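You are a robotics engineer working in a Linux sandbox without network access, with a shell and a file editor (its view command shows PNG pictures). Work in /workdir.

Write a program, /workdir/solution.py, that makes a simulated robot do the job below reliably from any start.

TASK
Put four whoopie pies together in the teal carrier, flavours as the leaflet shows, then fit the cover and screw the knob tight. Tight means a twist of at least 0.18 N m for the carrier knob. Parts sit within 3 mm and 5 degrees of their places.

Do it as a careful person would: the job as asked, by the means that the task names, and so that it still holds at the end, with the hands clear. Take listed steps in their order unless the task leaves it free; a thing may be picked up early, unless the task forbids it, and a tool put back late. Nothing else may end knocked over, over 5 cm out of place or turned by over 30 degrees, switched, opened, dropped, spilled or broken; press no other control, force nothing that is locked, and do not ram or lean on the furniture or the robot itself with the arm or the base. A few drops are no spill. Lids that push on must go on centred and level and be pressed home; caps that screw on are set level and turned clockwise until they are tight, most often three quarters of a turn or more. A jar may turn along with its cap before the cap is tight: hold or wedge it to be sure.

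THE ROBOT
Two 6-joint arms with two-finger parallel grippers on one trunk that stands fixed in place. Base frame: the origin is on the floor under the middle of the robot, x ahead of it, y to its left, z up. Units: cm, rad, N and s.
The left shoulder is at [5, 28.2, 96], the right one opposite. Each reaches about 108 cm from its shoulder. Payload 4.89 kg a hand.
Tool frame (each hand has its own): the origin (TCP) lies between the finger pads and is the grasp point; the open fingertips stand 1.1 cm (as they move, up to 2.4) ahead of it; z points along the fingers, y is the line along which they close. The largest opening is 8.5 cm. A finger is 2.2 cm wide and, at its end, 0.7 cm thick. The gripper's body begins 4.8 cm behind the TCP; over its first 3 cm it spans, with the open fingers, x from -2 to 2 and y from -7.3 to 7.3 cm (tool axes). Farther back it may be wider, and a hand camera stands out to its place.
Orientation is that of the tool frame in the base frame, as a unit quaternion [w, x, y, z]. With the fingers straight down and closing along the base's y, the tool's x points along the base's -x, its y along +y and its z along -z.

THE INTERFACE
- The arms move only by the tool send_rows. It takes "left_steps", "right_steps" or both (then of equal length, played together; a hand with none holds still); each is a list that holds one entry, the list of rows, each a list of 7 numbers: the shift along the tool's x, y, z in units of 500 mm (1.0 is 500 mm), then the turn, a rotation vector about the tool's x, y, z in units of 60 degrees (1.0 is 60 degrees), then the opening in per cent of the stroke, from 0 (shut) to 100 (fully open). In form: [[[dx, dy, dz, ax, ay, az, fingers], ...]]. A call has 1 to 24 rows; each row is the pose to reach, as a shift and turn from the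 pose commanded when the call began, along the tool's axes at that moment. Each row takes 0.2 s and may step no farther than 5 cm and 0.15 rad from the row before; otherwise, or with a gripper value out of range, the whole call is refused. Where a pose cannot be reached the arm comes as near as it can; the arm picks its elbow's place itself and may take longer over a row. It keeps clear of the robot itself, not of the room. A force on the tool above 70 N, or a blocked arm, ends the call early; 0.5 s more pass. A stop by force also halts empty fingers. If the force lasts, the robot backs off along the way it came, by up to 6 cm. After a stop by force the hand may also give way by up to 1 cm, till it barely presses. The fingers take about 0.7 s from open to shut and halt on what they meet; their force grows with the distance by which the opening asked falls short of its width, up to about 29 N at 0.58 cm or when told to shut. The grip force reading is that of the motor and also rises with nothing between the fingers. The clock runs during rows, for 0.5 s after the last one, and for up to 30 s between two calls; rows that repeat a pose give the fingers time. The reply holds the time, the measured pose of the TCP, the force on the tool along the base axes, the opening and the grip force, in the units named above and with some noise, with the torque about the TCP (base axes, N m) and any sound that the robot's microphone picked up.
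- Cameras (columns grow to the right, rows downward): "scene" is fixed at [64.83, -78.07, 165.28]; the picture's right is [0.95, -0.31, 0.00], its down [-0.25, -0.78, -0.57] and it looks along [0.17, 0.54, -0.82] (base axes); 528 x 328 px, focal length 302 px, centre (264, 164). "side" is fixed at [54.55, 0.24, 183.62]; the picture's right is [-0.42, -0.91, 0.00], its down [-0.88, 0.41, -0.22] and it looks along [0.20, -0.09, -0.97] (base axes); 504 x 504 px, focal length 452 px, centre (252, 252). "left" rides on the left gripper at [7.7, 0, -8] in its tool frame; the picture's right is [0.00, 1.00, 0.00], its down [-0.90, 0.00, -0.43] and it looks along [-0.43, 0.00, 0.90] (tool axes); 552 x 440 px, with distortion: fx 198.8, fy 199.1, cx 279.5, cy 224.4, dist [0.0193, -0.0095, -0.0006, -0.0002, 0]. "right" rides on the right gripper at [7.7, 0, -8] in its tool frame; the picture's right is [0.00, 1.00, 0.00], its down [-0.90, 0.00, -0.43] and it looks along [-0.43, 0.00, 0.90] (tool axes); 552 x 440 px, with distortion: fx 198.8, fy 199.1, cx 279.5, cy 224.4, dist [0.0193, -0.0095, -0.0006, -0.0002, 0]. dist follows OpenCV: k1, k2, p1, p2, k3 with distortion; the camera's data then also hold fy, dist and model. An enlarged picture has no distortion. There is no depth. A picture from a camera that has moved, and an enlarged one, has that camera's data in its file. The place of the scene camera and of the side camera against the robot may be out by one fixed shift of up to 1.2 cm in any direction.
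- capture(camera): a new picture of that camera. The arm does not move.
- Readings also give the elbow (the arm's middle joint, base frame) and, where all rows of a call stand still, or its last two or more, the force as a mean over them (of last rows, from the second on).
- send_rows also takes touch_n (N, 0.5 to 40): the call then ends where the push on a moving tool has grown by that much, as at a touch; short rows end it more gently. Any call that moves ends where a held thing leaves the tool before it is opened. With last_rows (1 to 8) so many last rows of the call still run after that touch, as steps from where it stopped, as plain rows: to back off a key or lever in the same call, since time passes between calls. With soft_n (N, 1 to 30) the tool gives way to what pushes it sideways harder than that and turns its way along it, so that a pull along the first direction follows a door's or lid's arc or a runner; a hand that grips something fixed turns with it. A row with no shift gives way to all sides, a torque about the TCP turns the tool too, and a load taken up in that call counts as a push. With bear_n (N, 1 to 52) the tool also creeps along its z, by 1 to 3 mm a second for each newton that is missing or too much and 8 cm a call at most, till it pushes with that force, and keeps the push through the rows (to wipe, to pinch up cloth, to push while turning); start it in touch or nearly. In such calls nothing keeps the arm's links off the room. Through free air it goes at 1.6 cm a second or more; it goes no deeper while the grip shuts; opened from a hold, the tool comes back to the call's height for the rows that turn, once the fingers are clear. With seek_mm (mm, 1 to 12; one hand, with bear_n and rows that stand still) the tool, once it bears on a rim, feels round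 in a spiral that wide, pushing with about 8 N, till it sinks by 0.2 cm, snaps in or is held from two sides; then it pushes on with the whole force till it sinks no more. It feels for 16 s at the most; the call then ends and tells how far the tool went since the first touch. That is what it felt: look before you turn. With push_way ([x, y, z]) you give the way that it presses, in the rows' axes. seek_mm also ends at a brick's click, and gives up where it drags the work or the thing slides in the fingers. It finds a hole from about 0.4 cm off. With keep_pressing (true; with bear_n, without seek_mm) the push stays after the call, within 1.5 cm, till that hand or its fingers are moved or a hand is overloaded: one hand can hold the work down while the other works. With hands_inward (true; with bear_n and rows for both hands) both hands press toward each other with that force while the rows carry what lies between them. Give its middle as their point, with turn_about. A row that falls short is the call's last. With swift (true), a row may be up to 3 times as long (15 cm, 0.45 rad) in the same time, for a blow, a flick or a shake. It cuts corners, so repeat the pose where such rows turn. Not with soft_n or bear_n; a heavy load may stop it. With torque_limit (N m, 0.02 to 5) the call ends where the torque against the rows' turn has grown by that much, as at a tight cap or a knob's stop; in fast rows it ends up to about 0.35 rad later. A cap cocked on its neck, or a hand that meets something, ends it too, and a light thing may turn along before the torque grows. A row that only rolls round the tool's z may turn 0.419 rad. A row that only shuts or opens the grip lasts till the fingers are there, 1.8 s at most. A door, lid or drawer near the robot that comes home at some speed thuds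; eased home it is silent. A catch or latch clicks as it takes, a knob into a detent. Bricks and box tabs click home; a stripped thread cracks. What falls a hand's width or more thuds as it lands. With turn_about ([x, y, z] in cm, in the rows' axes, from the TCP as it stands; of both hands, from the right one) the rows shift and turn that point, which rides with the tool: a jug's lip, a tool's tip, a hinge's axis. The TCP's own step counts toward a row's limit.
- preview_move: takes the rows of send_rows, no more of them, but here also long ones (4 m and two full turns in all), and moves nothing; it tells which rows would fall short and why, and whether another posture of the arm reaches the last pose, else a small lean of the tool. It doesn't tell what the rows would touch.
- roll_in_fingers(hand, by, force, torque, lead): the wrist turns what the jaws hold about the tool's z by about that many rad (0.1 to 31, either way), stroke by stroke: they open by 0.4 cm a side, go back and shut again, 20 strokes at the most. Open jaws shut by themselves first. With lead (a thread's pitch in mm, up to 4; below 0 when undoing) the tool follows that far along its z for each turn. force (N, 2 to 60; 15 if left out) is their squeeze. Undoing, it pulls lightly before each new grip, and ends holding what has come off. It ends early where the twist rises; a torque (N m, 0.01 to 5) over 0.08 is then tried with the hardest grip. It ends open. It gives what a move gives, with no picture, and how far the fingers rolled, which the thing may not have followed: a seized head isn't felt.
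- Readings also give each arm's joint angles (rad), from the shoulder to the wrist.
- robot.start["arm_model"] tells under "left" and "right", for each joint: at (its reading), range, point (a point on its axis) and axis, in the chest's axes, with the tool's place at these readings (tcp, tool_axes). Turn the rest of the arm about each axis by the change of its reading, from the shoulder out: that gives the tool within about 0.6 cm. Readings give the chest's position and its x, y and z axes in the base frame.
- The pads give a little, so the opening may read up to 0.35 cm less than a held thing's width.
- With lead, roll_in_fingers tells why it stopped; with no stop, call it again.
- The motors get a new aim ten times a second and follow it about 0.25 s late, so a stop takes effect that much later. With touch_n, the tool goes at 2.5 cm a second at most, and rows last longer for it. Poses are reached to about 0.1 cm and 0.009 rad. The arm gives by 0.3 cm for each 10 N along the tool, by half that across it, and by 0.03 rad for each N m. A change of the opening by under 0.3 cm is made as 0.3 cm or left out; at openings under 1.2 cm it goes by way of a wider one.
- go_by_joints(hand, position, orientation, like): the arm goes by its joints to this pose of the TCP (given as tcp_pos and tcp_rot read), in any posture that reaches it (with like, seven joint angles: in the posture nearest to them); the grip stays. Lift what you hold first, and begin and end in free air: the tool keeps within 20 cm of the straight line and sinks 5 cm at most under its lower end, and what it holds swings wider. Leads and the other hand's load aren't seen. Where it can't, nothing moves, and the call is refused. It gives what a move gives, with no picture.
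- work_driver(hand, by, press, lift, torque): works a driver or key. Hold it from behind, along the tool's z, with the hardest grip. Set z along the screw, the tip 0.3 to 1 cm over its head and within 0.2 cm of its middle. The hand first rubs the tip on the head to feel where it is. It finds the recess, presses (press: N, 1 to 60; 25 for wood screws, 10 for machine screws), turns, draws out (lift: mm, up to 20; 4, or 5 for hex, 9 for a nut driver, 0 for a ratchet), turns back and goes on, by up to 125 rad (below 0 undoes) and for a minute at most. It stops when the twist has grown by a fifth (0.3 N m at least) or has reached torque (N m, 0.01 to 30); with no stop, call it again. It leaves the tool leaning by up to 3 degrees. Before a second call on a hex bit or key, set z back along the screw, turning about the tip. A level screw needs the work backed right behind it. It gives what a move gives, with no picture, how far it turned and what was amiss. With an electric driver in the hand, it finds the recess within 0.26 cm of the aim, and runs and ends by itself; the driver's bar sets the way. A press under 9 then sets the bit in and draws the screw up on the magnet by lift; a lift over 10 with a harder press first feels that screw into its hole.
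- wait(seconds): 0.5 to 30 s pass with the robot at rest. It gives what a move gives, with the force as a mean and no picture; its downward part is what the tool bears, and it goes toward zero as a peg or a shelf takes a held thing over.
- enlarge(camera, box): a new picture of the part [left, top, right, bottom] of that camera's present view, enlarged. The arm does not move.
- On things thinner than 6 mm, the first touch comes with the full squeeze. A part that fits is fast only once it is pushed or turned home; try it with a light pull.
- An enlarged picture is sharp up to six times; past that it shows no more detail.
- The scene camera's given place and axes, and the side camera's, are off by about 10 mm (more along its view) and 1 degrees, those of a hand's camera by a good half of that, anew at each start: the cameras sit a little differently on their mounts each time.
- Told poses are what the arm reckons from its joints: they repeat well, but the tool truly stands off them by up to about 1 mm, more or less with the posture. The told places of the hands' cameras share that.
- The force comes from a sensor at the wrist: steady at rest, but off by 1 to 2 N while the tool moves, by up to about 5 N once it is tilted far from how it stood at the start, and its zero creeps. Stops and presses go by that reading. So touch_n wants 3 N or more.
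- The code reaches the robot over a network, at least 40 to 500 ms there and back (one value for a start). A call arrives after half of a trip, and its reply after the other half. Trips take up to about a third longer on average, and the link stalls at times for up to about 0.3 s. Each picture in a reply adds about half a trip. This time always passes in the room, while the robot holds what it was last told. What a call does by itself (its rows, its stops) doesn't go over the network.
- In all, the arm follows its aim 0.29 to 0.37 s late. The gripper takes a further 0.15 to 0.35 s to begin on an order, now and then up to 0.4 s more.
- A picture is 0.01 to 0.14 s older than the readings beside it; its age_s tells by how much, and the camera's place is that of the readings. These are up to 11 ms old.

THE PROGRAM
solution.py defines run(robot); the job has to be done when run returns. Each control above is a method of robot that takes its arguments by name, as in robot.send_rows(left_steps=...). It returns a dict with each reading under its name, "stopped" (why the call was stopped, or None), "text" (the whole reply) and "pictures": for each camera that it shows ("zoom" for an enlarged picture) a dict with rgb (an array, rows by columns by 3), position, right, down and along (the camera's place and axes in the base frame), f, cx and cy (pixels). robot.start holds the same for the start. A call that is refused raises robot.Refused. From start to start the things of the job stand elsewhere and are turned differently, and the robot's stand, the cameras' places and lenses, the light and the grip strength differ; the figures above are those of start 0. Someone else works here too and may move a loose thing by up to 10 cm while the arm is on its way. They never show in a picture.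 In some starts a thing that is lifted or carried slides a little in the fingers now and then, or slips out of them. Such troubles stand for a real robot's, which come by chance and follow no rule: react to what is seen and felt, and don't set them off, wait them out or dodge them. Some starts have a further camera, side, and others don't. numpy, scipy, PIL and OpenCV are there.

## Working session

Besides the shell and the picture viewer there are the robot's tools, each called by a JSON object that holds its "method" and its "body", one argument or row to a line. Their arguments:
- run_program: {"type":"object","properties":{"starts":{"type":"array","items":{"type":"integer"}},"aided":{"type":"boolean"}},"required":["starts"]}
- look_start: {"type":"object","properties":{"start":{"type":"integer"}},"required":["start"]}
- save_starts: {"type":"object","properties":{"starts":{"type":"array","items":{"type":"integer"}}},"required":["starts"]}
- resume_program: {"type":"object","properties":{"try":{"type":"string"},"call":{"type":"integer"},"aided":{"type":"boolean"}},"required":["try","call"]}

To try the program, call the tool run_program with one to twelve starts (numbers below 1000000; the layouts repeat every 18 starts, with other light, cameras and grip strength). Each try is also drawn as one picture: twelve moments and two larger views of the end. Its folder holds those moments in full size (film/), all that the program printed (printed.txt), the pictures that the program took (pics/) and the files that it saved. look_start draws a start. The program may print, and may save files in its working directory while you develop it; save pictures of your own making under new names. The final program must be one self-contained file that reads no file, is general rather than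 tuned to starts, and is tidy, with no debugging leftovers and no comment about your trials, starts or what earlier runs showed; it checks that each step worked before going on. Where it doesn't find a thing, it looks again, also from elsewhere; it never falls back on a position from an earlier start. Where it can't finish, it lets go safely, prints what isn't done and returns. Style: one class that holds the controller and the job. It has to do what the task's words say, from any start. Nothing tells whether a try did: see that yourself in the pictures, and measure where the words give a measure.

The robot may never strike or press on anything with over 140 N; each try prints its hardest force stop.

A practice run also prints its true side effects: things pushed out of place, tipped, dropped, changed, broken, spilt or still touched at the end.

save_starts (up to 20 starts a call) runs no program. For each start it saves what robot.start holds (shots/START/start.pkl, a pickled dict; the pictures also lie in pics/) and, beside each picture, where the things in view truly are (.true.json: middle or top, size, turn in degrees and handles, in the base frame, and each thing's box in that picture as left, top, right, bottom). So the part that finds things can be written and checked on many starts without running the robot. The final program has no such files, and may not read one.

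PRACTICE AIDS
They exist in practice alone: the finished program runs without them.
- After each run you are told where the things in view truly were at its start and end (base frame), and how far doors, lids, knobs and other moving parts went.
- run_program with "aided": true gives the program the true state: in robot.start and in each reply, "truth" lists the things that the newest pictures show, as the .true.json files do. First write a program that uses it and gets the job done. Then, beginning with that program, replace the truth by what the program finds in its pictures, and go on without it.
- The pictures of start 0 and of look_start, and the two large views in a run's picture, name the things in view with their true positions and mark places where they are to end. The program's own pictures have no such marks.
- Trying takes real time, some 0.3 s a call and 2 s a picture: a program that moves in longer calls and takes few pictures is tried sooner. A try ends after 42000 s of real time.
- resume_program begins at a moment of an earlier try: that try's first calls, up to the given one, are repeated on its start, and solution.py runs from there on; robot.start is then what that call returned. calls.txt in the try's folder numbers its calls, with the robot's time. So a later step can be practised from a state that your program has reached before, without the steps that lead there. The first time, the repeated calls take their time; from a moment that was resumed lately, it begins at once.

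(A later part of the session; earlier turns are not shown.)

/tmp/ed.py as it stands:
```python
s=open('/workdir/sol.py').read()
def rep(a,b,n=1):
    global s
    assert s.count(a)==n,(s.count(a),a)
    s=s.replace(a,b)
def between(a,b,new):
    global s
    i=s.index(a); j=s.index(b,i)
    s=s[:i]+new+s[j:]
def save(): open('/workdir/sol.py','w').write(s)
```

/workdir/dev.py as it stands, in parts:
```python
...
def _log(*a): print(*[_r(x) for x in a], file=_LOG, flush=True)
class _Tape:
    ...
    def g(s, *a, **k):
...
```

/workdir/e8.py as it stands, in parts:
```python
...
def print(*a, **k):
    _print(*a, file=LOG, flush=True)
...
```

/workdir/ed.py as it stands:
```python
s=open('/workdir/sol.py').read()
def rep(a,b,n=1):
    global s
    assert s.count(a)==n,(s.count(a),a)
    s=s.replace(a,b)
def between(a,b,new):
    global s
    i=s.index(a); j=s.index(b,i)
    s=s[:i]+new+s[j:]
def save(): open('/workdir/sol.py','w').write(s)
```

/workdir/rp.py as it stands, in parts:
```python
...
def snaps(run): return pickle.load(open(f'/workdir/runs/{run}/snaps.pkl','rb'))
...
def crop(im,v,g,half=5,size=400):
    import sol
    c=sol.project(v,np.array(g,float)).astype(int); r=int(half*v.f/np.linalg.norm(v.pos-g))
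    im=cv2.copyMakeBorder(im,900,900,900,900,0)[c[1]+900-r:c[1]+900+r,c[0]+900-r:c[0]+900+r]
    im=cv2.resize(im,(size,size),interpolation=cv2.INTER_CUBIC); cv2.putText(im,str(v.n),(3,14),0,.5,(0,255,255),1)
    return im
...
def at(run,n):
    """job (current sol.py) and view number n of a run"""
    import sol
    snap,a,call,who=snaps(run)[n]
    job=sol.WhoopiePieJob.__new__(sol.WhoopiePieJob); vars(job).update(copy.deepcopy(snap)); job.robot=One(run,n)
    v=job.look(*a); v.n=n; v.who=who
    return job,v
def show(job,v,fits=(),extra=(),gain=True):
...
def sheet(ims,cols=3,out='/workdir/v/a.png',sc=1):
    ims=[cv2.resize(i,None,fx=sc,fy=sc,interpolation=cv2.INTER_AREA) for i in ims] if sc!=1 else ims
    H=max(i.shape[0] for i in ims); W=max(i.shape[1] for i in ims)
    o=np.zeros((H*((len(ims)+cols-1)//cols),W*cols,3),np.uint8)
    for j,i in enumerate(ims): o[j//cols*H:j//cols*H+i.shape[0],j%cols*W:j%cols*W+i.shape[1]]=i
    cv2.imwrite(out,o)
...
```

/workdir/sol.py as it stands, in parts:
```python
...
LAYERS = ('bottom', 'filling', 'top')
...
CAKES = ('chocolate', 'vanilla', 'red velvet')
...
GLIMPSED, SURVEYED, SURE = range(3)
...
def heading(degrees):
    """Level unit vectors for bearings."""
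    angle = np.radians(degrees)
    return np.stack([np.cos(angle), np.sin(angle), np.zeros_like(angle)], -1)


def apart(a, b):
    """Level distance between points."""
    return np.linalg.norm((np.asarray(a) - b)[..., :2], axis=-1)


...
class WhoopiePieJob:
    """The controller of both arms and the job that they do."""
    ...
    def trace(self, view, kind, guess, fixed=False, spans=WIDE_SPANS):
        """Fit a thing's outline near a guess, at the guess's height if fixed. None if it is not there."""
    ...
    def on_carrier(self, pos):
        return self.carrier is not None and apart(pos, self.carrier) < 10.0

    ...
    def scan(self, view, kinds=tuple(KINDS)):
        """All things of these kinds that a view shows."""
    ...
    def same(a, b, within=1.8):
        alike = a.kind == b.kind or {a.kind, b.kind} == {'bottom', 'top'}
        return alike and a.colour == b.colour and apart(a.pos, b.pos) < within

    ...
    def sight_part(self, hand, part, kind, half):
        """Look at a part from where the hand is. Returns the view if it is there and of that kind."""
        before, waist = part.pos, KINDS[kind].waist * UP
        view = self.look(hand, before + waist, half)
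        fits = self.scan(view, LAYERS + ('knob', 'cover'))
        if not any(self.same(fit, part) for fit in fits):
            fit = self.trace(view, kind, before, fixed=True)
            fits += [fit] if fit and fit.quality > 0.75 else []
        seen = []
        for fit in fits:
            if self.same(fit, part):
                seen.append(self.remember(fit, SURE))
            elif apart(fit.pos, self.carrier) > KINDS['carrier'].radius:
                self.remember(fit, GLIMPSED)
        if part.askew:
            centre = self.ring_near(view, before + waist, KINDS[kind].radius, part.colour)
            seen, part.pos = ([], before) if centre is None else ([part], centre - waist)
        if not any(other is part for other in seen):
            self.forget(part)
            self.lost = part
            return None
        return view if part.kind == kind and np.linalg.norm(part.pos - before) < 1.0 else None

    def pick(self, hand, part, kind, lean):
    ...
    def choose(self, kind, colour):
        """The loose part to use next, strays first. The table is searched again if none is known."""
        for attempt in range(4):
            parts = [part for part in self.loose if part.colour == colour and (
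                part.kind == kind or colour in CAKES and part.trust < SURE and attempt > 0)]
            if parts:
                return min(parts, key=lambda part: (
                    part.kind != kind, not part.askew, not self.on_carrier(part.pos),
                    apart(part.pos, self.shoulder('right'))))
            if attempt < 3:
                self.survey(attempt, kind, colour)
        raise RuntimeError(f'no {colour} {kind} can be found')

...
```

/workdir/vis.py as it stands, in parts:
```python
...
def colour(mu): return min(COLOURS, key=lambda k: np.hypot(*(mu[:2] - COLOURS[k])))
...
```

View /workdir/v/a.png

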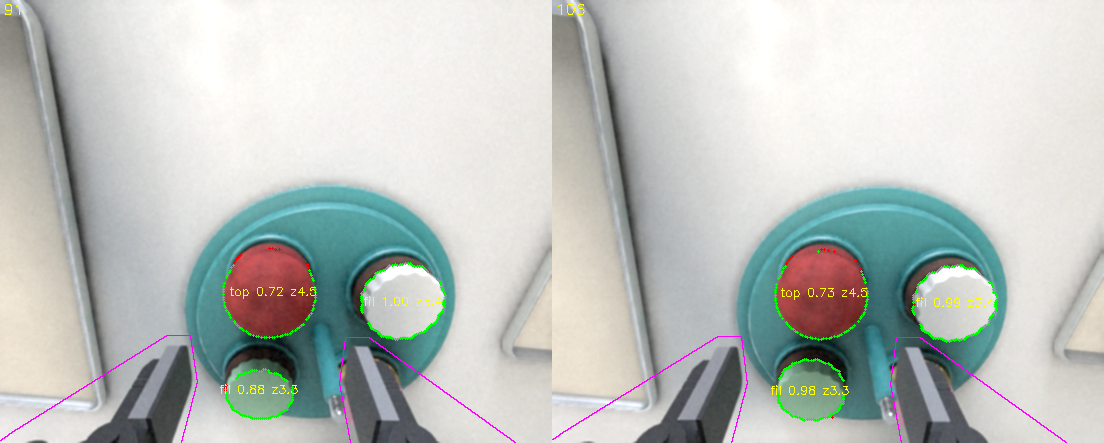

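```bash
cd /workdir && cat > e.py <<'EOF'
exec(open('/workdir/ed.py').read())
rep("""            fit = self.trace(view, kind, before, fixed=True)
            fits += [fit] if fit and fit.quality > 0.75 else []
""","""            # On a pie, part of a top's outline is lost against the bottom of the same colour.
            fit = self.trace(view, kind, before, fixed=True)
            fits += [fit] if fit and (fit.quality > 0.75 or self.on_carrier(before)) else []
""")
save()
EOF
python3 e.py && cat > exp_redo.py <<'EOF'

_MAXPICS = 420
_al = WhoopiePieJob.add_layer; _done = set(); _rng = np.random.default_rng(5)
def _al2(s, index):
    key = (index, len(s.stacks[index]))
    if key in _done or key[1] < 2 and (index + key[1]) % 2: return _al(s, index)
    _done.add(key); keep = s.trim.copy()
    s.trim = keep + (0.26 if key[1] == 0 else 0.4) * heading(_rng.uniform(0, 360)); _log('FORCED', key)
    _al(s, index); s.trim = keep
WhoopiePieJob.add_layer = _al2
_pw = WhoopiePieJob.pies_are_whole
def _pw2(s):
    r = _pw(s)
    if 'cover' in _done: return r
    _done.add('cover'); _log('FORCED cover off'); return False
WhoopiePieJob.pies_are_whole = _pw2
EOF
cat sol.py dev.py exp_redo.py > solution.py; python3 -c "import ast;ast.parse(open('solution.py').read())"; grep -h "pick right <knob" runs/034_*/log.txt | cut -c1-90; for d in runs/034_*; do grep "^END" $d/log.txt; done | cut -c1-80 | head -12
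```

```text
 pick right <knob white [66.24, 12.39, 0.4] t=2> knob 0 t 921.90
 pick right <knob white [73.44, 5.89, 0.45] t=2> knob 0 t 865.30
 pick right <knob white [74.61, 12.54, 0.47] t=2> knob 0 t 1093.90
 pick right <knob white [72.8, 10.75, 0.4] t=2> knob 0 t 953.30
 pick right <knob white [78.48, 6.46, 0.47] t=2> knob 0 t 1035.20
 pick right <knob white [66.78, 11.72, 0.46] t=2> knob 0 t 884.90
 pick right <knob white [74.11, 9.8, 0.43] t=2> knob 0 t 948.60
 pick right <knob white [73.2, 11.8, 0.47] t=2> knob 0 t 1028.60
 pick right <knob white [69.26, 4.14, 0.45] t=2> knob 0 t 780.50
 pick right <knob white [75.41, 7.55, 0.46] t=2> knob 0 t 980.80
 pick right <knob white [71.96, 5.58, 0.43] t=2> knob 0 t 844.60
END t 1224.40 calls 504 pics 114 real 1413.77
END t 1124.30 calls 547 pics 119 real 1304.08
END t 1374.70 calls 596 pics 134 real 1489.14
END t 1223.10 calls 565 pics 126 real 1397.88
END t 1302.50 calls 573 pics 124 real 1446.37
END t 871.40 calls 480 pics 155 real 978.17
END t 1160.90 calls 512 pics 118 real 1348.17
END t 1207.90 calls 550 pics 115 real 1377.25
END t 1309.10 calls 617 pics 141 real 1482.52
END t 1048.50 calls 471 pics 109 real 1267.03
END t 1255.60 calls 517 pics 109 real 1404.27
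END t 1127.00 calls 512 pics 115 real 1338.47
```

{"method": "run_program", "body": {
  "starts": [73,78,81],
  "aided": true
}}

```text
start 73: the program ran to its end; ended at 1015 s after 561 calls; force stops 0; side effects: none; picture: runs/035_start73/film.png
truly, at the start (base frame, cm): pie carrier middle [84.8, -7.7, 78.8], turned -96.0 degrees; chocolate cake cap middle [74.5, 14.4, 75.3], turned 174.0 degrees; marshmallow filling middle [85.7, -30.2, 75.0], turned -97.0 degrees; chocolate cake cap middle [75.4, 23.0, 75.3], turned -96.0 degrees; red velvet cake cap middle [65.9, 15.4, 75.3], turned -146.0 degrees; marshmallow filling middle [68.1, -36.3, 75.0], turned -97.0 degrees; red velvet cake cap middle [84.0, 22.0, 75.3], turned -26.0 degrees; chocolate cake cap middle [76.3, 31.5, 75.3], turned -106.0 degrees; mint filling middle [69.0, -28.3, 75.0], turned -97.0 degrees; chocolate cake cap middle [67.8, 32.5, 75.3], turned 44.0 degrees; vanilla cake cap middle [66.9, 23.9, 75.3], turned -66.0 degrees; strawberry filling middle [77.2, -29.3, 75.0], turned -97.0 degrees; vanilla cake cap middle [83.0, 13.5, 75.3], turned 114.0 degrees; carrier cover middle [80.7, -46.1, 78.3], turned -97.0 degrees; carrier knob middle [84.9, 30.6, 75.9], turned -96.0 degrees; cake tray middle [75.4, 23.0, 74.5], turned -96.0 degrees
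truly, at the end (base frame, cm): pie carrier middle [84.8, -7.7, 78.8], turned -96.0 degrees; chocolate cake cap middle [88.5, -12.4, 76.3], turned 174.0 degrees; marshmallow filling middle [81.1, -3.1, 77.8], turned -139.0 degrees; chocolate cake cap middle [75.4, 23.0, 75.3], turned -96.0 degrees; red velvet cake cap middle [80.1, -11.5, 76.3], turned -146.0 degrees; marshmallow filling middle [80.2, -11.4, 77.8], turned -91.0 degrees; red velvet cake cap middle [79.7, -11.3, 79.4], turned -21.0 degrees; chocolate cake cap middle [81.2, -3.0, 76.3], turned -110.0 degrees; mint filling middle [88.6, -12.4, 77.8], turned -102.0 degrees; chocolate cake cap middle [67.8, 32.5, 75.3], turned 44.0 degrees; vanilla cake cap middle [89.5, -3.8, 76.3], turned -66.0 degrees; strawberry filling middle [89.5, -3.9, 77.8], turned -62.0 degrees; vanilla cake cap middle [83.0, 13.5, 75.3], turned 114.0 degrees; carrier cover middle [80.7, -46.1, 78.3], turned -97.0 degrees; carrier knob middle [84.9, 30.6, 75.9], turned -96.0 degrees; filling tray middle [77.9, -40.9, 74.5], turned -97.0 degrees
Stopped: no red velvet top can be found. Not done: 4 of the 12 pie layers, the cover, the knob.

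start 78: the program ran to its end; ended at 1817 s after 794 calls; force stops 0; side effects: none; picture: runs/035_start78/film.png
truly, at the start (base frame, cm): pie carrier middle [90.1, -17.4, 78.8], turned -100.0 degrees; chocolate cake cap middle [83.6, 9.2, 75.3], turned -166.0 degrees; marshmallow filling middle [91.6, -37.3, 75.0], turned -89.0 degrees; chocolate cake cap middle [81.5, 17.5, 75.3], turned -76.0 degrees; red velvet cake cap middle [75.2, 7.1, 75.3], turned -126.0 degrees; marshmallow filling middle [74.9, -45.7, 75.0], turned -89.0 degrees; red velvet cake cap middle [89.9, 19.6, 75.3], turned -6.0 degrees; chocolate cake cap middle [79.5, 25.9, 75.3], turned -86.0 degrees; mint filling middle [74.8, -37.7, 75.0], turned -89.0 degrees; chocolate cake cap middle [71.1, 23.9, 75.3], turned 64.0 degrees; vanilla cake cap middle [73.2, 15.5, 75.3], turned -46.0 degrees; strawberry filling middle [83.1, -37.5, 75.0], turned -89.0 degrees; vanilla cake cap middle [91.9, 11.2, 75.3], turned 134.0 degrees; carrier cover middle [88.8, -53.7, 78.3], turned -89.0 degrees; carrier knob middle [87.8, 27.9, 75.9], turned -76.0 degrees
truly, at the end (base frame, cm): pie carrier middle [90.1, -17.3, 78.8], turned -100.0 degrees; chocolate cake cap middle [93.5, -22.2, 76.3], turned -101.0 degrees; marshmallow filling middle [86.6, -12.5, 77.8], turned -140.0 degrees; chocolate cake cap middle [86.6, -12.5, 79.4], turned -150.0 degrees; red velvet cake cap middle [85.1, -21.0, 76.3], turned -117.0 degrees; marshmallow filling middle [85.2, -20.9, 77.8], turned -89.0 degrees; red velvet cake cap middle [85.3, -20.8, 79.4], turned 4.0 degrees; chocolate cake cap middle [86.7, -12.4, 76.3], turned -96.0 degrees; mint filling middle [93.5, -22.2,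 77.8], turned -93.0 degrees; chocolate cake cap middle [93.5, -22.2, 79.4], turned 3.0 degrees; vanilla cake cap middle [94.9, -13.9, 76.3], turned -51.0 degrees; strawberry filling middle [95.0, -13.9, 77.8], turned -70.0 degrees; vanilla cake cap middle [94.9, -13.9, 79.4], turned 138.0 degrees; carrier cover middle [90.1, -17.3, 78.5], turned -110.0 degrees; carrier knob middle [90.1, -17.3, 83.9], turned -88.0 degrees; filling tray middle [85.3, -49.0, 74.5], turned -89.0 degrees
Done: four pies are in the carrier, the cover is on and the knob is tight.

start 81: the program ran to its end; ended at 1689 s after 867 calls; force stops 0; side effects: none; picture: runs/035_start81/film.png
truly, at the start (base frame, cm): pie carrier middle [78.4, -12.0, 78.8], turned -106.0 degrees; chocolate cake cap middle [81.6, 8.4, 75.3], turned 178.0 degrees; marshmallow filling middle [81.6, -33.0, 75.0], turned -92.0 degrees; chocolate cake cap middle [81.9, 16.9, 75.3], turned -92.0 degrees; red velvet cake cap middle [73.0, 8.7, 75.3], turned -142.0 degrees; marshmallow filling middle [64.5, -40.3, 75.0], turned -92.0 degrees; red velvet cake cap middle [90.5, 16.6, 75.3], turned -22.0 degrees; chocolate cake cap middle [82.2, 25.5, 75.3], turned -102.0 degrees; mint filling middle [64.8, -32.3, 75.0], turned -92.0 degrees; chocolate cake cap middle [73.6, 25.8, 75.3], turned 48.0 degrees; vanilla cake cap middle [73.3, 17.3, 75.3], turned -62.0 degrees; strawberry filling middle [73.1, -32.7, 75.0], turned -92.0 degrees; vanilla cake cap middle [90.2, 8.0, 75.3], turned 118.0 degrees; carrier cover middle [77.8, -49.2, 78.3], turned -92.0 degrees; carrier knob middle [90.8, 25.2, 75.9], turned -92.0 degrees; filling tray middle [74.6, -44.2, 74.5], turned -92.0 degrees
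truly, at the end (base frame, cm): pie carrier middle [78.4, -12.0, 78.8], turned -107.0 degrees; chocolate cake cap middle [81.2, -17.3, 76.3], turned 151.0 degrees; marshmallow filling middle [75.6, -6.7, 77.8], turned -144.0 degrees; chocolate cake cap middle [75.6, -6.7, 79.4], turned -174.0 degrees; red velvet cake cap middle [73.1, -14.8, 76.3], turned -142.0 degrees; marshmallow filling middle [73.0, -14.8, 77.8], turned -93.0 degrees; red velvet cake cap middle [73.1, -14.7, 79.4], turned -16.0 degrees; chocolate cake cap middle [75.6, -6.6, 76.3], turned -121.0 degrees; mint filling middle [81.1, -17.3, 77.8], turned -122.0 degrees; chocolate cake cap middle [81.1, -17.2, 79.4], turned -8.0 degrees; vanilla cake cap middle [83.7, -9.2, 76.3], turned -63.0 degrees; strawberry filling middle [83.8, -9.2, 77.8], turned -46.0 degrees; vanilla cake cap middle [83.7, -9.3, 79.4], turned 116.0 degrees; carrier cover middle [78.4, -12.0, 78.5], turned -112.0 degrees; carrier knob middle [78.4, -12.0, 83.9], turned -105.0 degrees; filling tray middle [74.6, -44.2, 74.5], turned -92.0 degrees
Done: four pies are in the carrier, the cover is on and the knob is tight.
```

```bash
cd /workdir; F() { sed "s/{'right.*//; s/the force on the tool changed by as much as was asked; the c//" | cut -c1-150; }; grep -v "sight_carrier\|measure_layer" runs/035_start73/log.txt | awk '/FORCED \[0, 2\]/{p=1} p' | F | head -50; for r in 78 81; do echo == $r; grep -E "FORCED|= None$|pick -> = False|survey 0|survey 1|cover_is_on|pies_are|put_down|^END" runs/035_start$r/log.txt | grep -v "measure_layer" | F | head -60; done
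```

```text
FORCED [0, 2]
add_layer 0 t 739.10
 find_relay_spot -> <top red velvet [84.01, 22.04, 0.4] t=1> top = [66.29, 15.54, 0.4]
 pick left <top red velvet [84.01, 22.04, 0.4] t=1> top 0 t 745.20
  sight_part -> left <top red velvet [84.03, 22.05, 0.4] t=2> top 13.00 = view116
  sight_part -> left <top red velvet [84.05, 22.07, 0.4] t=2> top 5.00 = view117
  sight_load -> view118 = True [-0.03, 0.0, 2.36] 5.04 0.30
 pick -> = True [-0.03, 0.0, 2.36] 5.04 0.30 yaw-5 lean0
 put_down [66.29, 15.54, 0.4] t 765.00
  sight_load -> view119 = True [-0.04, 0.0, 2.36] 5.04 0.40
  release -> = <top red velvet [66.28, 15.56, 0.44] t=2>
 recover t 779.30
 pick right <top red velvet [66.28, 15.56, 0.44] t=2> top 0 t 779.30
  sight_part -> right <top red velvet [66.22, 15.64, 0.4] t=2> top 13.00 = view120
  sight_part -> right <top red velvet [66.24, 15.65, 0.4] t=2> top 5.00 = view121
  sight_load -> view122 = True [-0.02, 0.0, 2.34] 5.04 0.70
 pick -> = True [-0.02, 0.0, 2.34] 5.04 0.70 yaw-0 lean0
 sight_load -> view123 = True [0.02, 0.0, 2.34] 5.04 0.60
 sight_load -> view124 = True [-0.03, -0.0, 2.34] 5.04 1.00
 release -> = <top red velvet [79.79, -11.26, 4.49] t=2>
 inspect [0] t 825.70
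 inspect -> = False
inspect t 837.00
inspect -> = False
add_layer 0 t 852.90
 pick right <top red velvet [79.73, -11.25, 4.5] t=1> top 0 t 852.90
  sight_part -> right <bottom red velvet [79.23, -11.36, 4.5] t=2> top 13.00 = None
 pick -> = False
 recover t 857.70
 inspect t 859.90
 inspect -> = False
 survey 0 top red velvet t 873.10
  inspect t 873.10
  inspect -> = False
 survey -> = None <cover teal [80.72, -46.09, 0.4] t=1>
   <top chocolate [67.86, 32.52, 0.4] t=1>
   <top chocolate [75.46, 23.01, 0.4] t=1>
   <top vanilla [83.06, 13.51, 0.4] t=1>
   <knob white [84.99, 30.57, 0.4] t=1>
   <bottom red velvet [79.23, -11.36, 4.5] t=2> 
 survey 1 top red velvet t 911.60
  inspect t 911.60
  inspect -> = False
 survey -> = None <cover teal [80.72, -46.09, 0.4] t=1>
   <top chocolate [67.86, 32.52, 0.4] t=1>
   <top chocolate [75.47, 23.01, 0.4] t=1>
   <top vanilla [83.09, 13.46, 0.4] t=1>
   <knob white [85.02, 30.52, 0.4] t=1>
   <bottom red velvet [79.23, -11.36, 4.5] t=2> 
 survey 2 top red velvet t 959.20
== 78
FORCED [0, 0]
FORCED [2, 0]
 put_down [75.39, 7.49, 0.4] t 361.70
FORCED [1, 1]
FORCED [3, 1]
FORCED [0, 2]
 put_down [75.39, 7.49, 0.4] t 770.80
FORCED [1, 2]
 put_down [75.39, 7.49, 0.4] t 944.60
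FORCED [2, 2]
FORCED [3, 2]
 put_down [75.39, 7.49, 0.4] t 1200.30
 cover_is_on -> = True
 pies_are_whole -> = True
FORCED cover off
 put_down [88.83, -53.59, 0.4] t 1402.80
 cover_is_on -> = True
 pies_are_whole -> = True
 put_down [75.39, 7.49, 0.4] t 1510.00
END t 1815.80 calls 792 pics 185 real 2214.97
== 81
FORCED [0, 0]
FORCED [2, 0]
 put_down [73.19, 8.91, 0.4] t 344.10
FORCED [1, 1]
FORCED [3, 1]
FORCED [0, 2]
 put_down [73.19, 8.91, 0.4] t 682.40
FORCED [1, 2]
 put_down [73.19, 8.91, 0.4] t 825.80
FORCED [2, 2]
 put_down [73.19, 8.91, 0.4] t 956.80
FORCED [3, 2]
 put_down [73.19, 8.91, 0.4] t 1088.20
 cover_is_on -> = True
 pies_are_whole -> = True
FORCED cover off
 put_down [77.88, -49.24, 0.4] t 1253.30
  put_down [77.93, -49.33, 0.4] t 1310.70
 cover_is_on -> = True
 pies_are_whole -> = True
 put_down [73.19, 8.91, 0.4] t 1404.40
END t 1688.50 calls 865 pics 209 real 2047.76
```

```bash
cd /workdir && cat > q.py <<'EOF'
from rp import *
import sol,time
from sol import *
for run in ('035_start73','035_start78','035_start81'):
    S=snaps(run)
    for n in S:
        if S[n][3]!='sight_part': continue
        a=S[n][1]; sn=S[n][0]
        if apart(a[1],sn['carrier'])>9: continue
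        job,v=at(run,n); part=min(job.loose,key=lambda p:apart(p.pos,a[1]))
        if part.kind not in LAYERS: continue
        fits=[f for f in job.scan(v,LAYERS) if job.same(f,part)]
        f=job.trace(v,part.kind,part.pos,fixed=True)
        print(run[-2:],n,part.kind,part.colour,a[2],'| scan',[(g.kind,(g.pos-part.pos).round(2).tolist(),round(float(g.quality),2)) for g in fits],'| known',f and ((f.pos-part.pos)[:2].round(2).tolist(),round(float(f.quality),2)))
EOF
python3 q.py
```

```text
73 31 bottom red velvet 13.0 | scan [('bottom', [0.05, 0.03, 0.0], 1.0)] | known ([0.06, 0.03], 1.0)
73 32 bottom red velvet 5.0 | scan [('bottom', [0.0, 0.02, -0.01], 1.0)] | known ([-0.0, 0.02], 1.0)
73 60 bottom chocolate 13.0 | scan [('bottom', [0.05, -0.01, -0.12], 1.0)] | known ([-0.01, -0.0], 1.0)
73 61 bottom chocolate 5.0 | scan [('bottom', [0.04, 0.02, -0.03], 1.0)] | known ([0.02, 0.03], 1.0)
73 88 filling strawberry 13.0 | scan [('filling', [-0.01, -0.01, 0.04], 1.0)] | known ([0.01, -0.01], 1.0)
73 89 filling strawberry 5.0 | scan [('filling', [0.17, 0.01, -0.07], 0.83)] | known ([0.05, 0.01], 1.0)
73 108 filling white 13.0 | scan [('filling', [0.04, 0.04, 0.07], 1.0)] | known ([0.08, 0.04], 1.0)
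73 109 filling white 5.0 | scan [('filling', [0.01, -0.0, -0.02], 1.0)] | known ([-0.01, 0.0], 1.0)
73 133 top red velvet 13.0 | scan [('bottom', [-0.47, -0.11, -0.05], 0.74)] | known ([0.04, 0.0], 0.74)
78 42 bottom chocolate 13.0 | scan [('bottom', [0.11, 0.03, -0.25], 1.0)] | known ([-0.02, 0.06], 0.93)
78 43 bottom chocolate 5.0 | scan [('bottom', [0.05, 0.02, -0.03], 0.97)] | known ([0.03, 0.02], 0.98)
78 70 filling strawberry 13.0 | scan [('filling', [0.08, 0.03, -0.05], 0.97)] | known ([0.06, 0.02], 0.94)
78 71 filling strawberry 5.0 | scan [('filling', [0.03, 0.05, -0.04], 1.0)] | known ([-0.01, 0.04], 1.0)
78 89 filling white 13.0 | scan [('filling', [-0.0, 0.03, 0.03], 0.97)] | known ([0.01, 0.03], 0.97)
78 90 filling white 5.0 | scan [('filling', [0.03, -0.02, -0.03], 1.0)] | known ([0.01, -0.01], 1.0)
78 110 top red velvet 13.0 | scan [('top', [-0.05, -0.0, 0.09], 0.78)] | known ([0.01, 0.01], 0.76)
78 111 top red velvet 5.0 | scan [('top', [0.08, 0.01, -0.06], 0.88)] | known ([0.04, 0.01], 0.85)
78 127 top vanilla 13.0 | scan [('top', [0.03, -0.0, -0.03], 0.96)] | known ([0.0, -0.01], 0.95)
78 128 top vanilla 5.0 | scan [('top', [0.02, 0.03, -0.03], 0.99)] | known ([0.0, 0.03], 0.99)
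78 140 top chocolate 13.0 | scan [('top', [0.02, -0.01, -0.06], 0.93)] | known ([-0.01, 0.02], 0.92)
78 141 top chocolate 5.0 | scan [('top', [0.04, -0.01, -0.02], 0.96)] | known ([0.03, 0.0], 0.96)
78 158 top chocolate 13.0 | scan [('top', [-0.03, 0.07, 0.13], 0.79)] | known ([0.04, 0.02], 0.76)
78 159 top chocolate 5.0 | scan [('top', [0.04, 0.0, -0.05], 0.91)] | known ([0.01, 0.01], 0.92)
81 31 bottom red velvet 13.0 | scan [('bottom', [-0.04, -0.01, 0.06], 1.0)] | known ([-0.02, -0.01], 1.0)
81 32 bottom red velvet 5.0 | scan [('bottom', [-0.02, 0.02, -0.02], 1.0)] | known ([-0.03, 0.02], 1.0)
81 49 bottom chocolate 13.0 | scan [('bottom', [0.09, 0.01, -0.17], 1.0)] | known ([0.03, 0.03], 0.99)
81 50 bottom chocolate 5.0 | scan [('bottom', [-0.0, -0.01, -0.05], 0.99)] | known ([-0.03, -0.0], 0.99)
81 77 filling strawberry 13.0 | scan [('filling', [-0.03, -0.0, 0.02], 1.0)] | known ([-0.02, -0.01], 1.0)
81 78 filling strawberry 5.0 | scan [('filling', [-0.1, 0.02, 0.14], 0.82)] | known ([0.01, 0.02], 1.0)
81 98 filling white 13.0 | scan [('filling', [-0.09, 0.06, 0.17], 1.0)] | known ([-0.01, 0.04], 1.0)
81 99 filling white 5.0 | scan [('filling', [-0.01, 0.01, 0.04], 1.0)] | known ([0.02, 0.0], 1.0)
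81 121 top red velvet 13.0 | scan [('top', [-0.12, -0.01, 0.21], 0.83)] | known ([0.01, -0.0], 0.79)
81 122 top red velvet 5.0 | scan [('top', [-0.01, 0.04, 0.02], 0.77)] | known ([0.01, 0.04], 0.82)
81 138 top vanilla 13.0 | scan [('top', [0.06, -0.01, -0.1], 0.96)] | known ([0.01, -0.01], 0.96)
81 139 top vanilla 5.0 | scan [('top', [0.01, -0.01, -0.06], 0.98)] | known ([-0.03, -0.01], 0.98)
81 157 top chocolate 13.0 | scan [('top', [0.05, -0.07, -0.14], 0.97)] | known ([-0.0, -0.01], 0.96)
81 158 top chocolate 5.0 | scan [('top', [-0.02, 0.04, -0.03], 0.97)] | known ([-0.04, 0.06], 0.97)
81 174 top chocolate 13.0 | scan [] | known ([-0.02, -0.0], 0.72)
81 175 top chocolate 5.0 | scan [('top', [0.07, 0.0, -0.03], 0.92)] | known ([0.04, 0.01], 0.92)
```

```bash
cd /workdir && cat > e.py <<'EOF'
exec(open('/workdir/ed.py').read())
between("        if not any(self.same(fit, part) for fit in fits):\n            # On a pie","        seen = []\n","""        others = [fit for fit in fits if not self.same(fit, part)]
        known = self.trace(view, kind, before, fixed=True)
        # On a pie, a top's outline runs into that of the bottom, so its known height is the better guide.
        if known and (known.quality > 0.6 if self.on_carrier(before)
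                      else known.quality > 0.75 and len(others) == len(fits)):
            fits = others + [known]
""")
rep("""                part.kind == kind or colour in CAKES and part.trust < SURE and attempt > 0)]""",
"""                part.kind == kind
                or colour in CAKES and attempt > 0 and (part.trust < SURE or self.on_carrier(part.pos)))]""")
save()
EOF
python3 e.py && grep -n "def sight_part" -A 28 sol.py && cat > q.py <<'EOF'
from rp import *
import sol
from sol import *
for run,n in (('035_start73',133),('034_start73',91),('035_start81',174),('035_start73',120)):
    job,v=at(run,n); a=snaps(run)[n][1]; part=min(job.loose,key=lambda p:apart(p.pos,a[1]))
    print(job.sight_part(a[0],part,part.kind,a[2]) is not None,part)
EOF
python3 q.py
```

```text
991:    def sight_part(self, hand, part, kind, half):
992-        """Look at a part from where the hand is. Returns the view if it is there and of that kind."""
993-        before, waist = part.pos, KINDS[kind].waist * UP
994-        view = self.look(hand, before + waist, half)
995-        fits = self.scan(view, LAYERS + ('knob', 'cover'))
996-        others = [fit for fit in fits if not self.same(fit, part)]
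997-        known = self.trace(view, kind, before, fixed=True)
998-        # On a pie, a top's outline runs into that of the bottom, so its known height is the better guide.
999-        if known and (known.quality > 0.6 if self.on_carrier(before)
1000-                      else known.quality > 0.75 and len(others) == len(fits)):
1001-            fits = others + [known]
1002-        seen = []
1003-        for fit in fits:
1004-            if self.same(fit, part):
1005-                seen.append(self.remember(fit, SURE))
1006-            elif apart(fit.pos, self.carrier) > KINDS['carrier'].radius:
1007-                self.remember(fit, GLIMPSED)
1008-        if part.askew:
1009-            centre = self.ring_near(view, before + waist, KINDS[kind].radius, part.colour)
1010-            seen, part.pos = ([], before) if centre is None else ([part], centre - waist)
1011-        if not any(other is part for other in seen):
1012-            self.forget(part)
1013-            self.lost = part
1014-            return None
1015-        return view if part.kind == kind and np.linalg.norm(part.pos - before) < 1.0 else None
1016-
1017-    def pick(self, hand, part, kind, lean):
1018-        """Grip a part. False if it was not what or where it was thought to be, or was not got."""
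1019-        shape = KINDS[kind]
True namespace(kind='top', colour='red velvet', pos=array([ 79.77321674, -11.25284352,   4.5       ]), trust=2, askew=False)
True namespace(kind='top', colour='red velvet', pos=array([ 80.02975083, -11.42233528,   4.5       ]), trust=2, askew=False)
True namespace(kind='top', colour='chocolate', pos=array([75.40031969, -6.47136516,  4.5       ]), trust=2, askew=False)
True namespace(kind='top', colour='red velvet', pos=array([66.21861867, 15.63571779,  0.4       ]), trust=2, askew=False)
```

```bash
cd /workdir && cat > e.py <<'EOF'
exec(open('/workdir/ed.py').read())
between("        others = [fit for fit in fits if not self.same(fit, part)]\n","        seen = []\n","""        others = [fit for fit in fits if not self.same(fit, part)]
        # On a pie, a top's outline runs into that of the bottom, so its known height is the better guide.
        if self.on_carrier(before) or len(others) == len(fits):
            fit = self.trace(view, kind, before, fixed=True)
            if fit and self.same(fit, part) and fit.quality > (0.6 if self.on_carrier(before) else 0.75):
                fits = others + [fit]
""")
save()
EOF
python3 e.py && python3 q.py | cut -c1-60; grep -c "right_knob" runs/034_*/log.txt | grep -v ":0"; grep -E "sight_load -> .* = False" runs/034_*/log.txt | cut -c1-70; ls runs/034_start74 runs/034_start74/film
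```

```text
True namespace(kind='top', colour='red velvet', pos=array([ 
True namespace(kind='top', colour='red velvet', pos=array([ 
True namespace(kind='top', colour='chocolate', pos=array([75
True namespace(kind='top', colour='red velvet', pos=array([6
runs/034_start70/log.txt:  sight_load -> view91 = False
runs/034_start74:
calls.txt
film
film.png
log.txt
pics
printed.txt
snaps.pkl
solution.py
tape.pkl

runs/034_start74/film:
00_0s.png
01_48s.png
02_111s.png
03_138s.png
04_198s.png
05_278s.png
06_390s.png
07_542s.png
08_746s.png
09_877s.png
10_1047s.png
11_1162s.png
```

View /workdir/runs/034_start74/film.png

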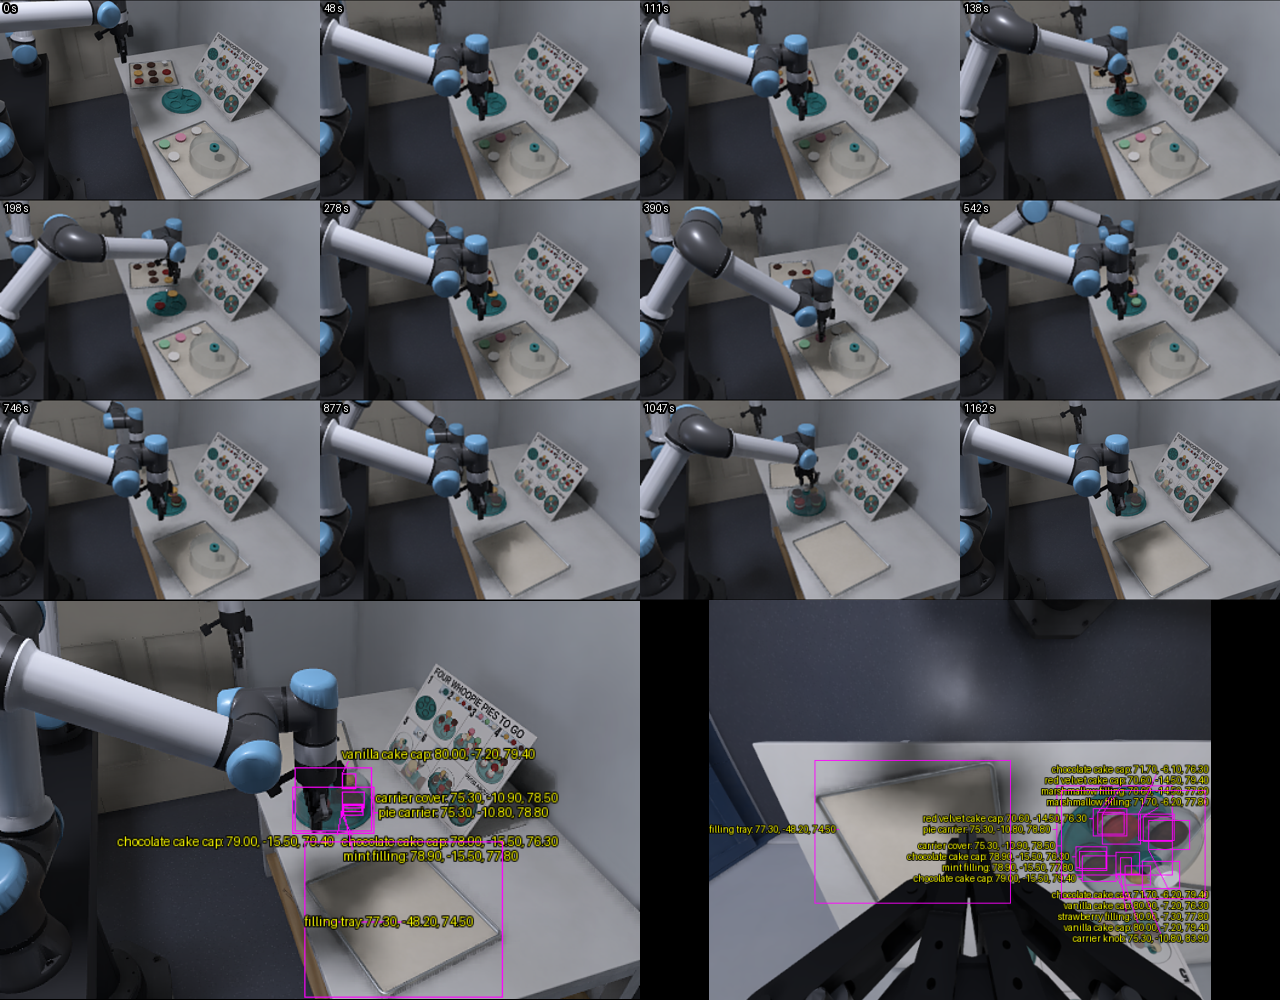

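```bash
cd /workdir && cat > q.py <<'EOF'
from rp import *
import sol
from sol import *
ims=[]
for run in ('034_start74','034_start73'):
    job,v=at(run,8); j2=at(run,25)[0]
    ims.append(crop(show(job,v),v,v.middle,12,430))
sheet(ims,2)
import glob; print(glob.glob('v/*leaf*'),glob.glob('runs/*/*leaf*'),glob.glob('runs/00[0-3]*/pics/*zoom.png')[:12])
EOF
python3 q.py
```

```text
[] ['runs/002_start16/leaf2.png', 'runs/002_start16/leaf.png', 'runs/002_start16/leaf1.png', 'runs/002_start16/leaf4.png', 'runs/002_start16/leaf3.png'] ['runs/002_start16/pics/004_zoom.png', 'runs/002_start16/pics/008_zoom.png', 'runs/002_start16/pics/005_zoom.png', 'runs/002_start16/pics/007_zoom.png', 'runs/002_start16/pics/001_zoom.png', 'runs/002_start16/pics/006_zoom.png', 'runs/002_start16/pics/003_zoom.png', 'runs/002_start16/pics/002_zoom.png']
```

View /workdir/v/a.png

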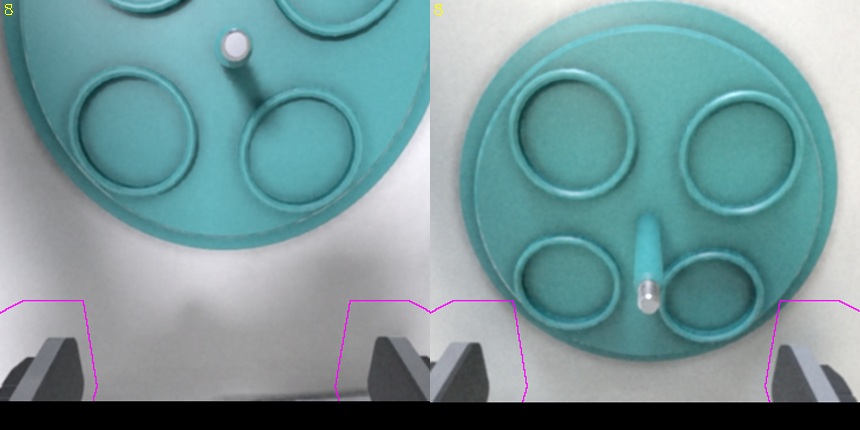

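View /workdir/runs/002_start16/leaf.png

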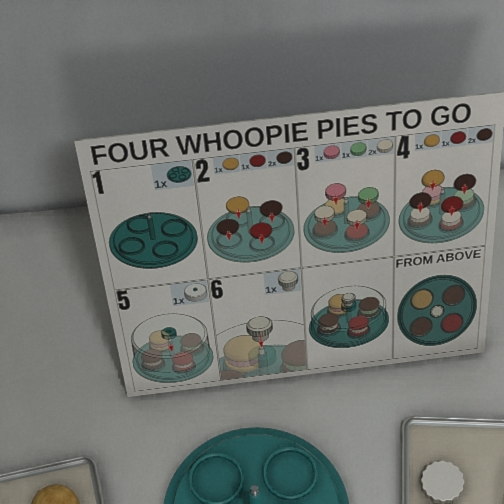

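```bash
cd /workdir && cp sol.py sol_v9.py && sh mk.sh && python3 -c "import ast;ast.parse(open('solution.py').read())"
```

```text
(no output)
```

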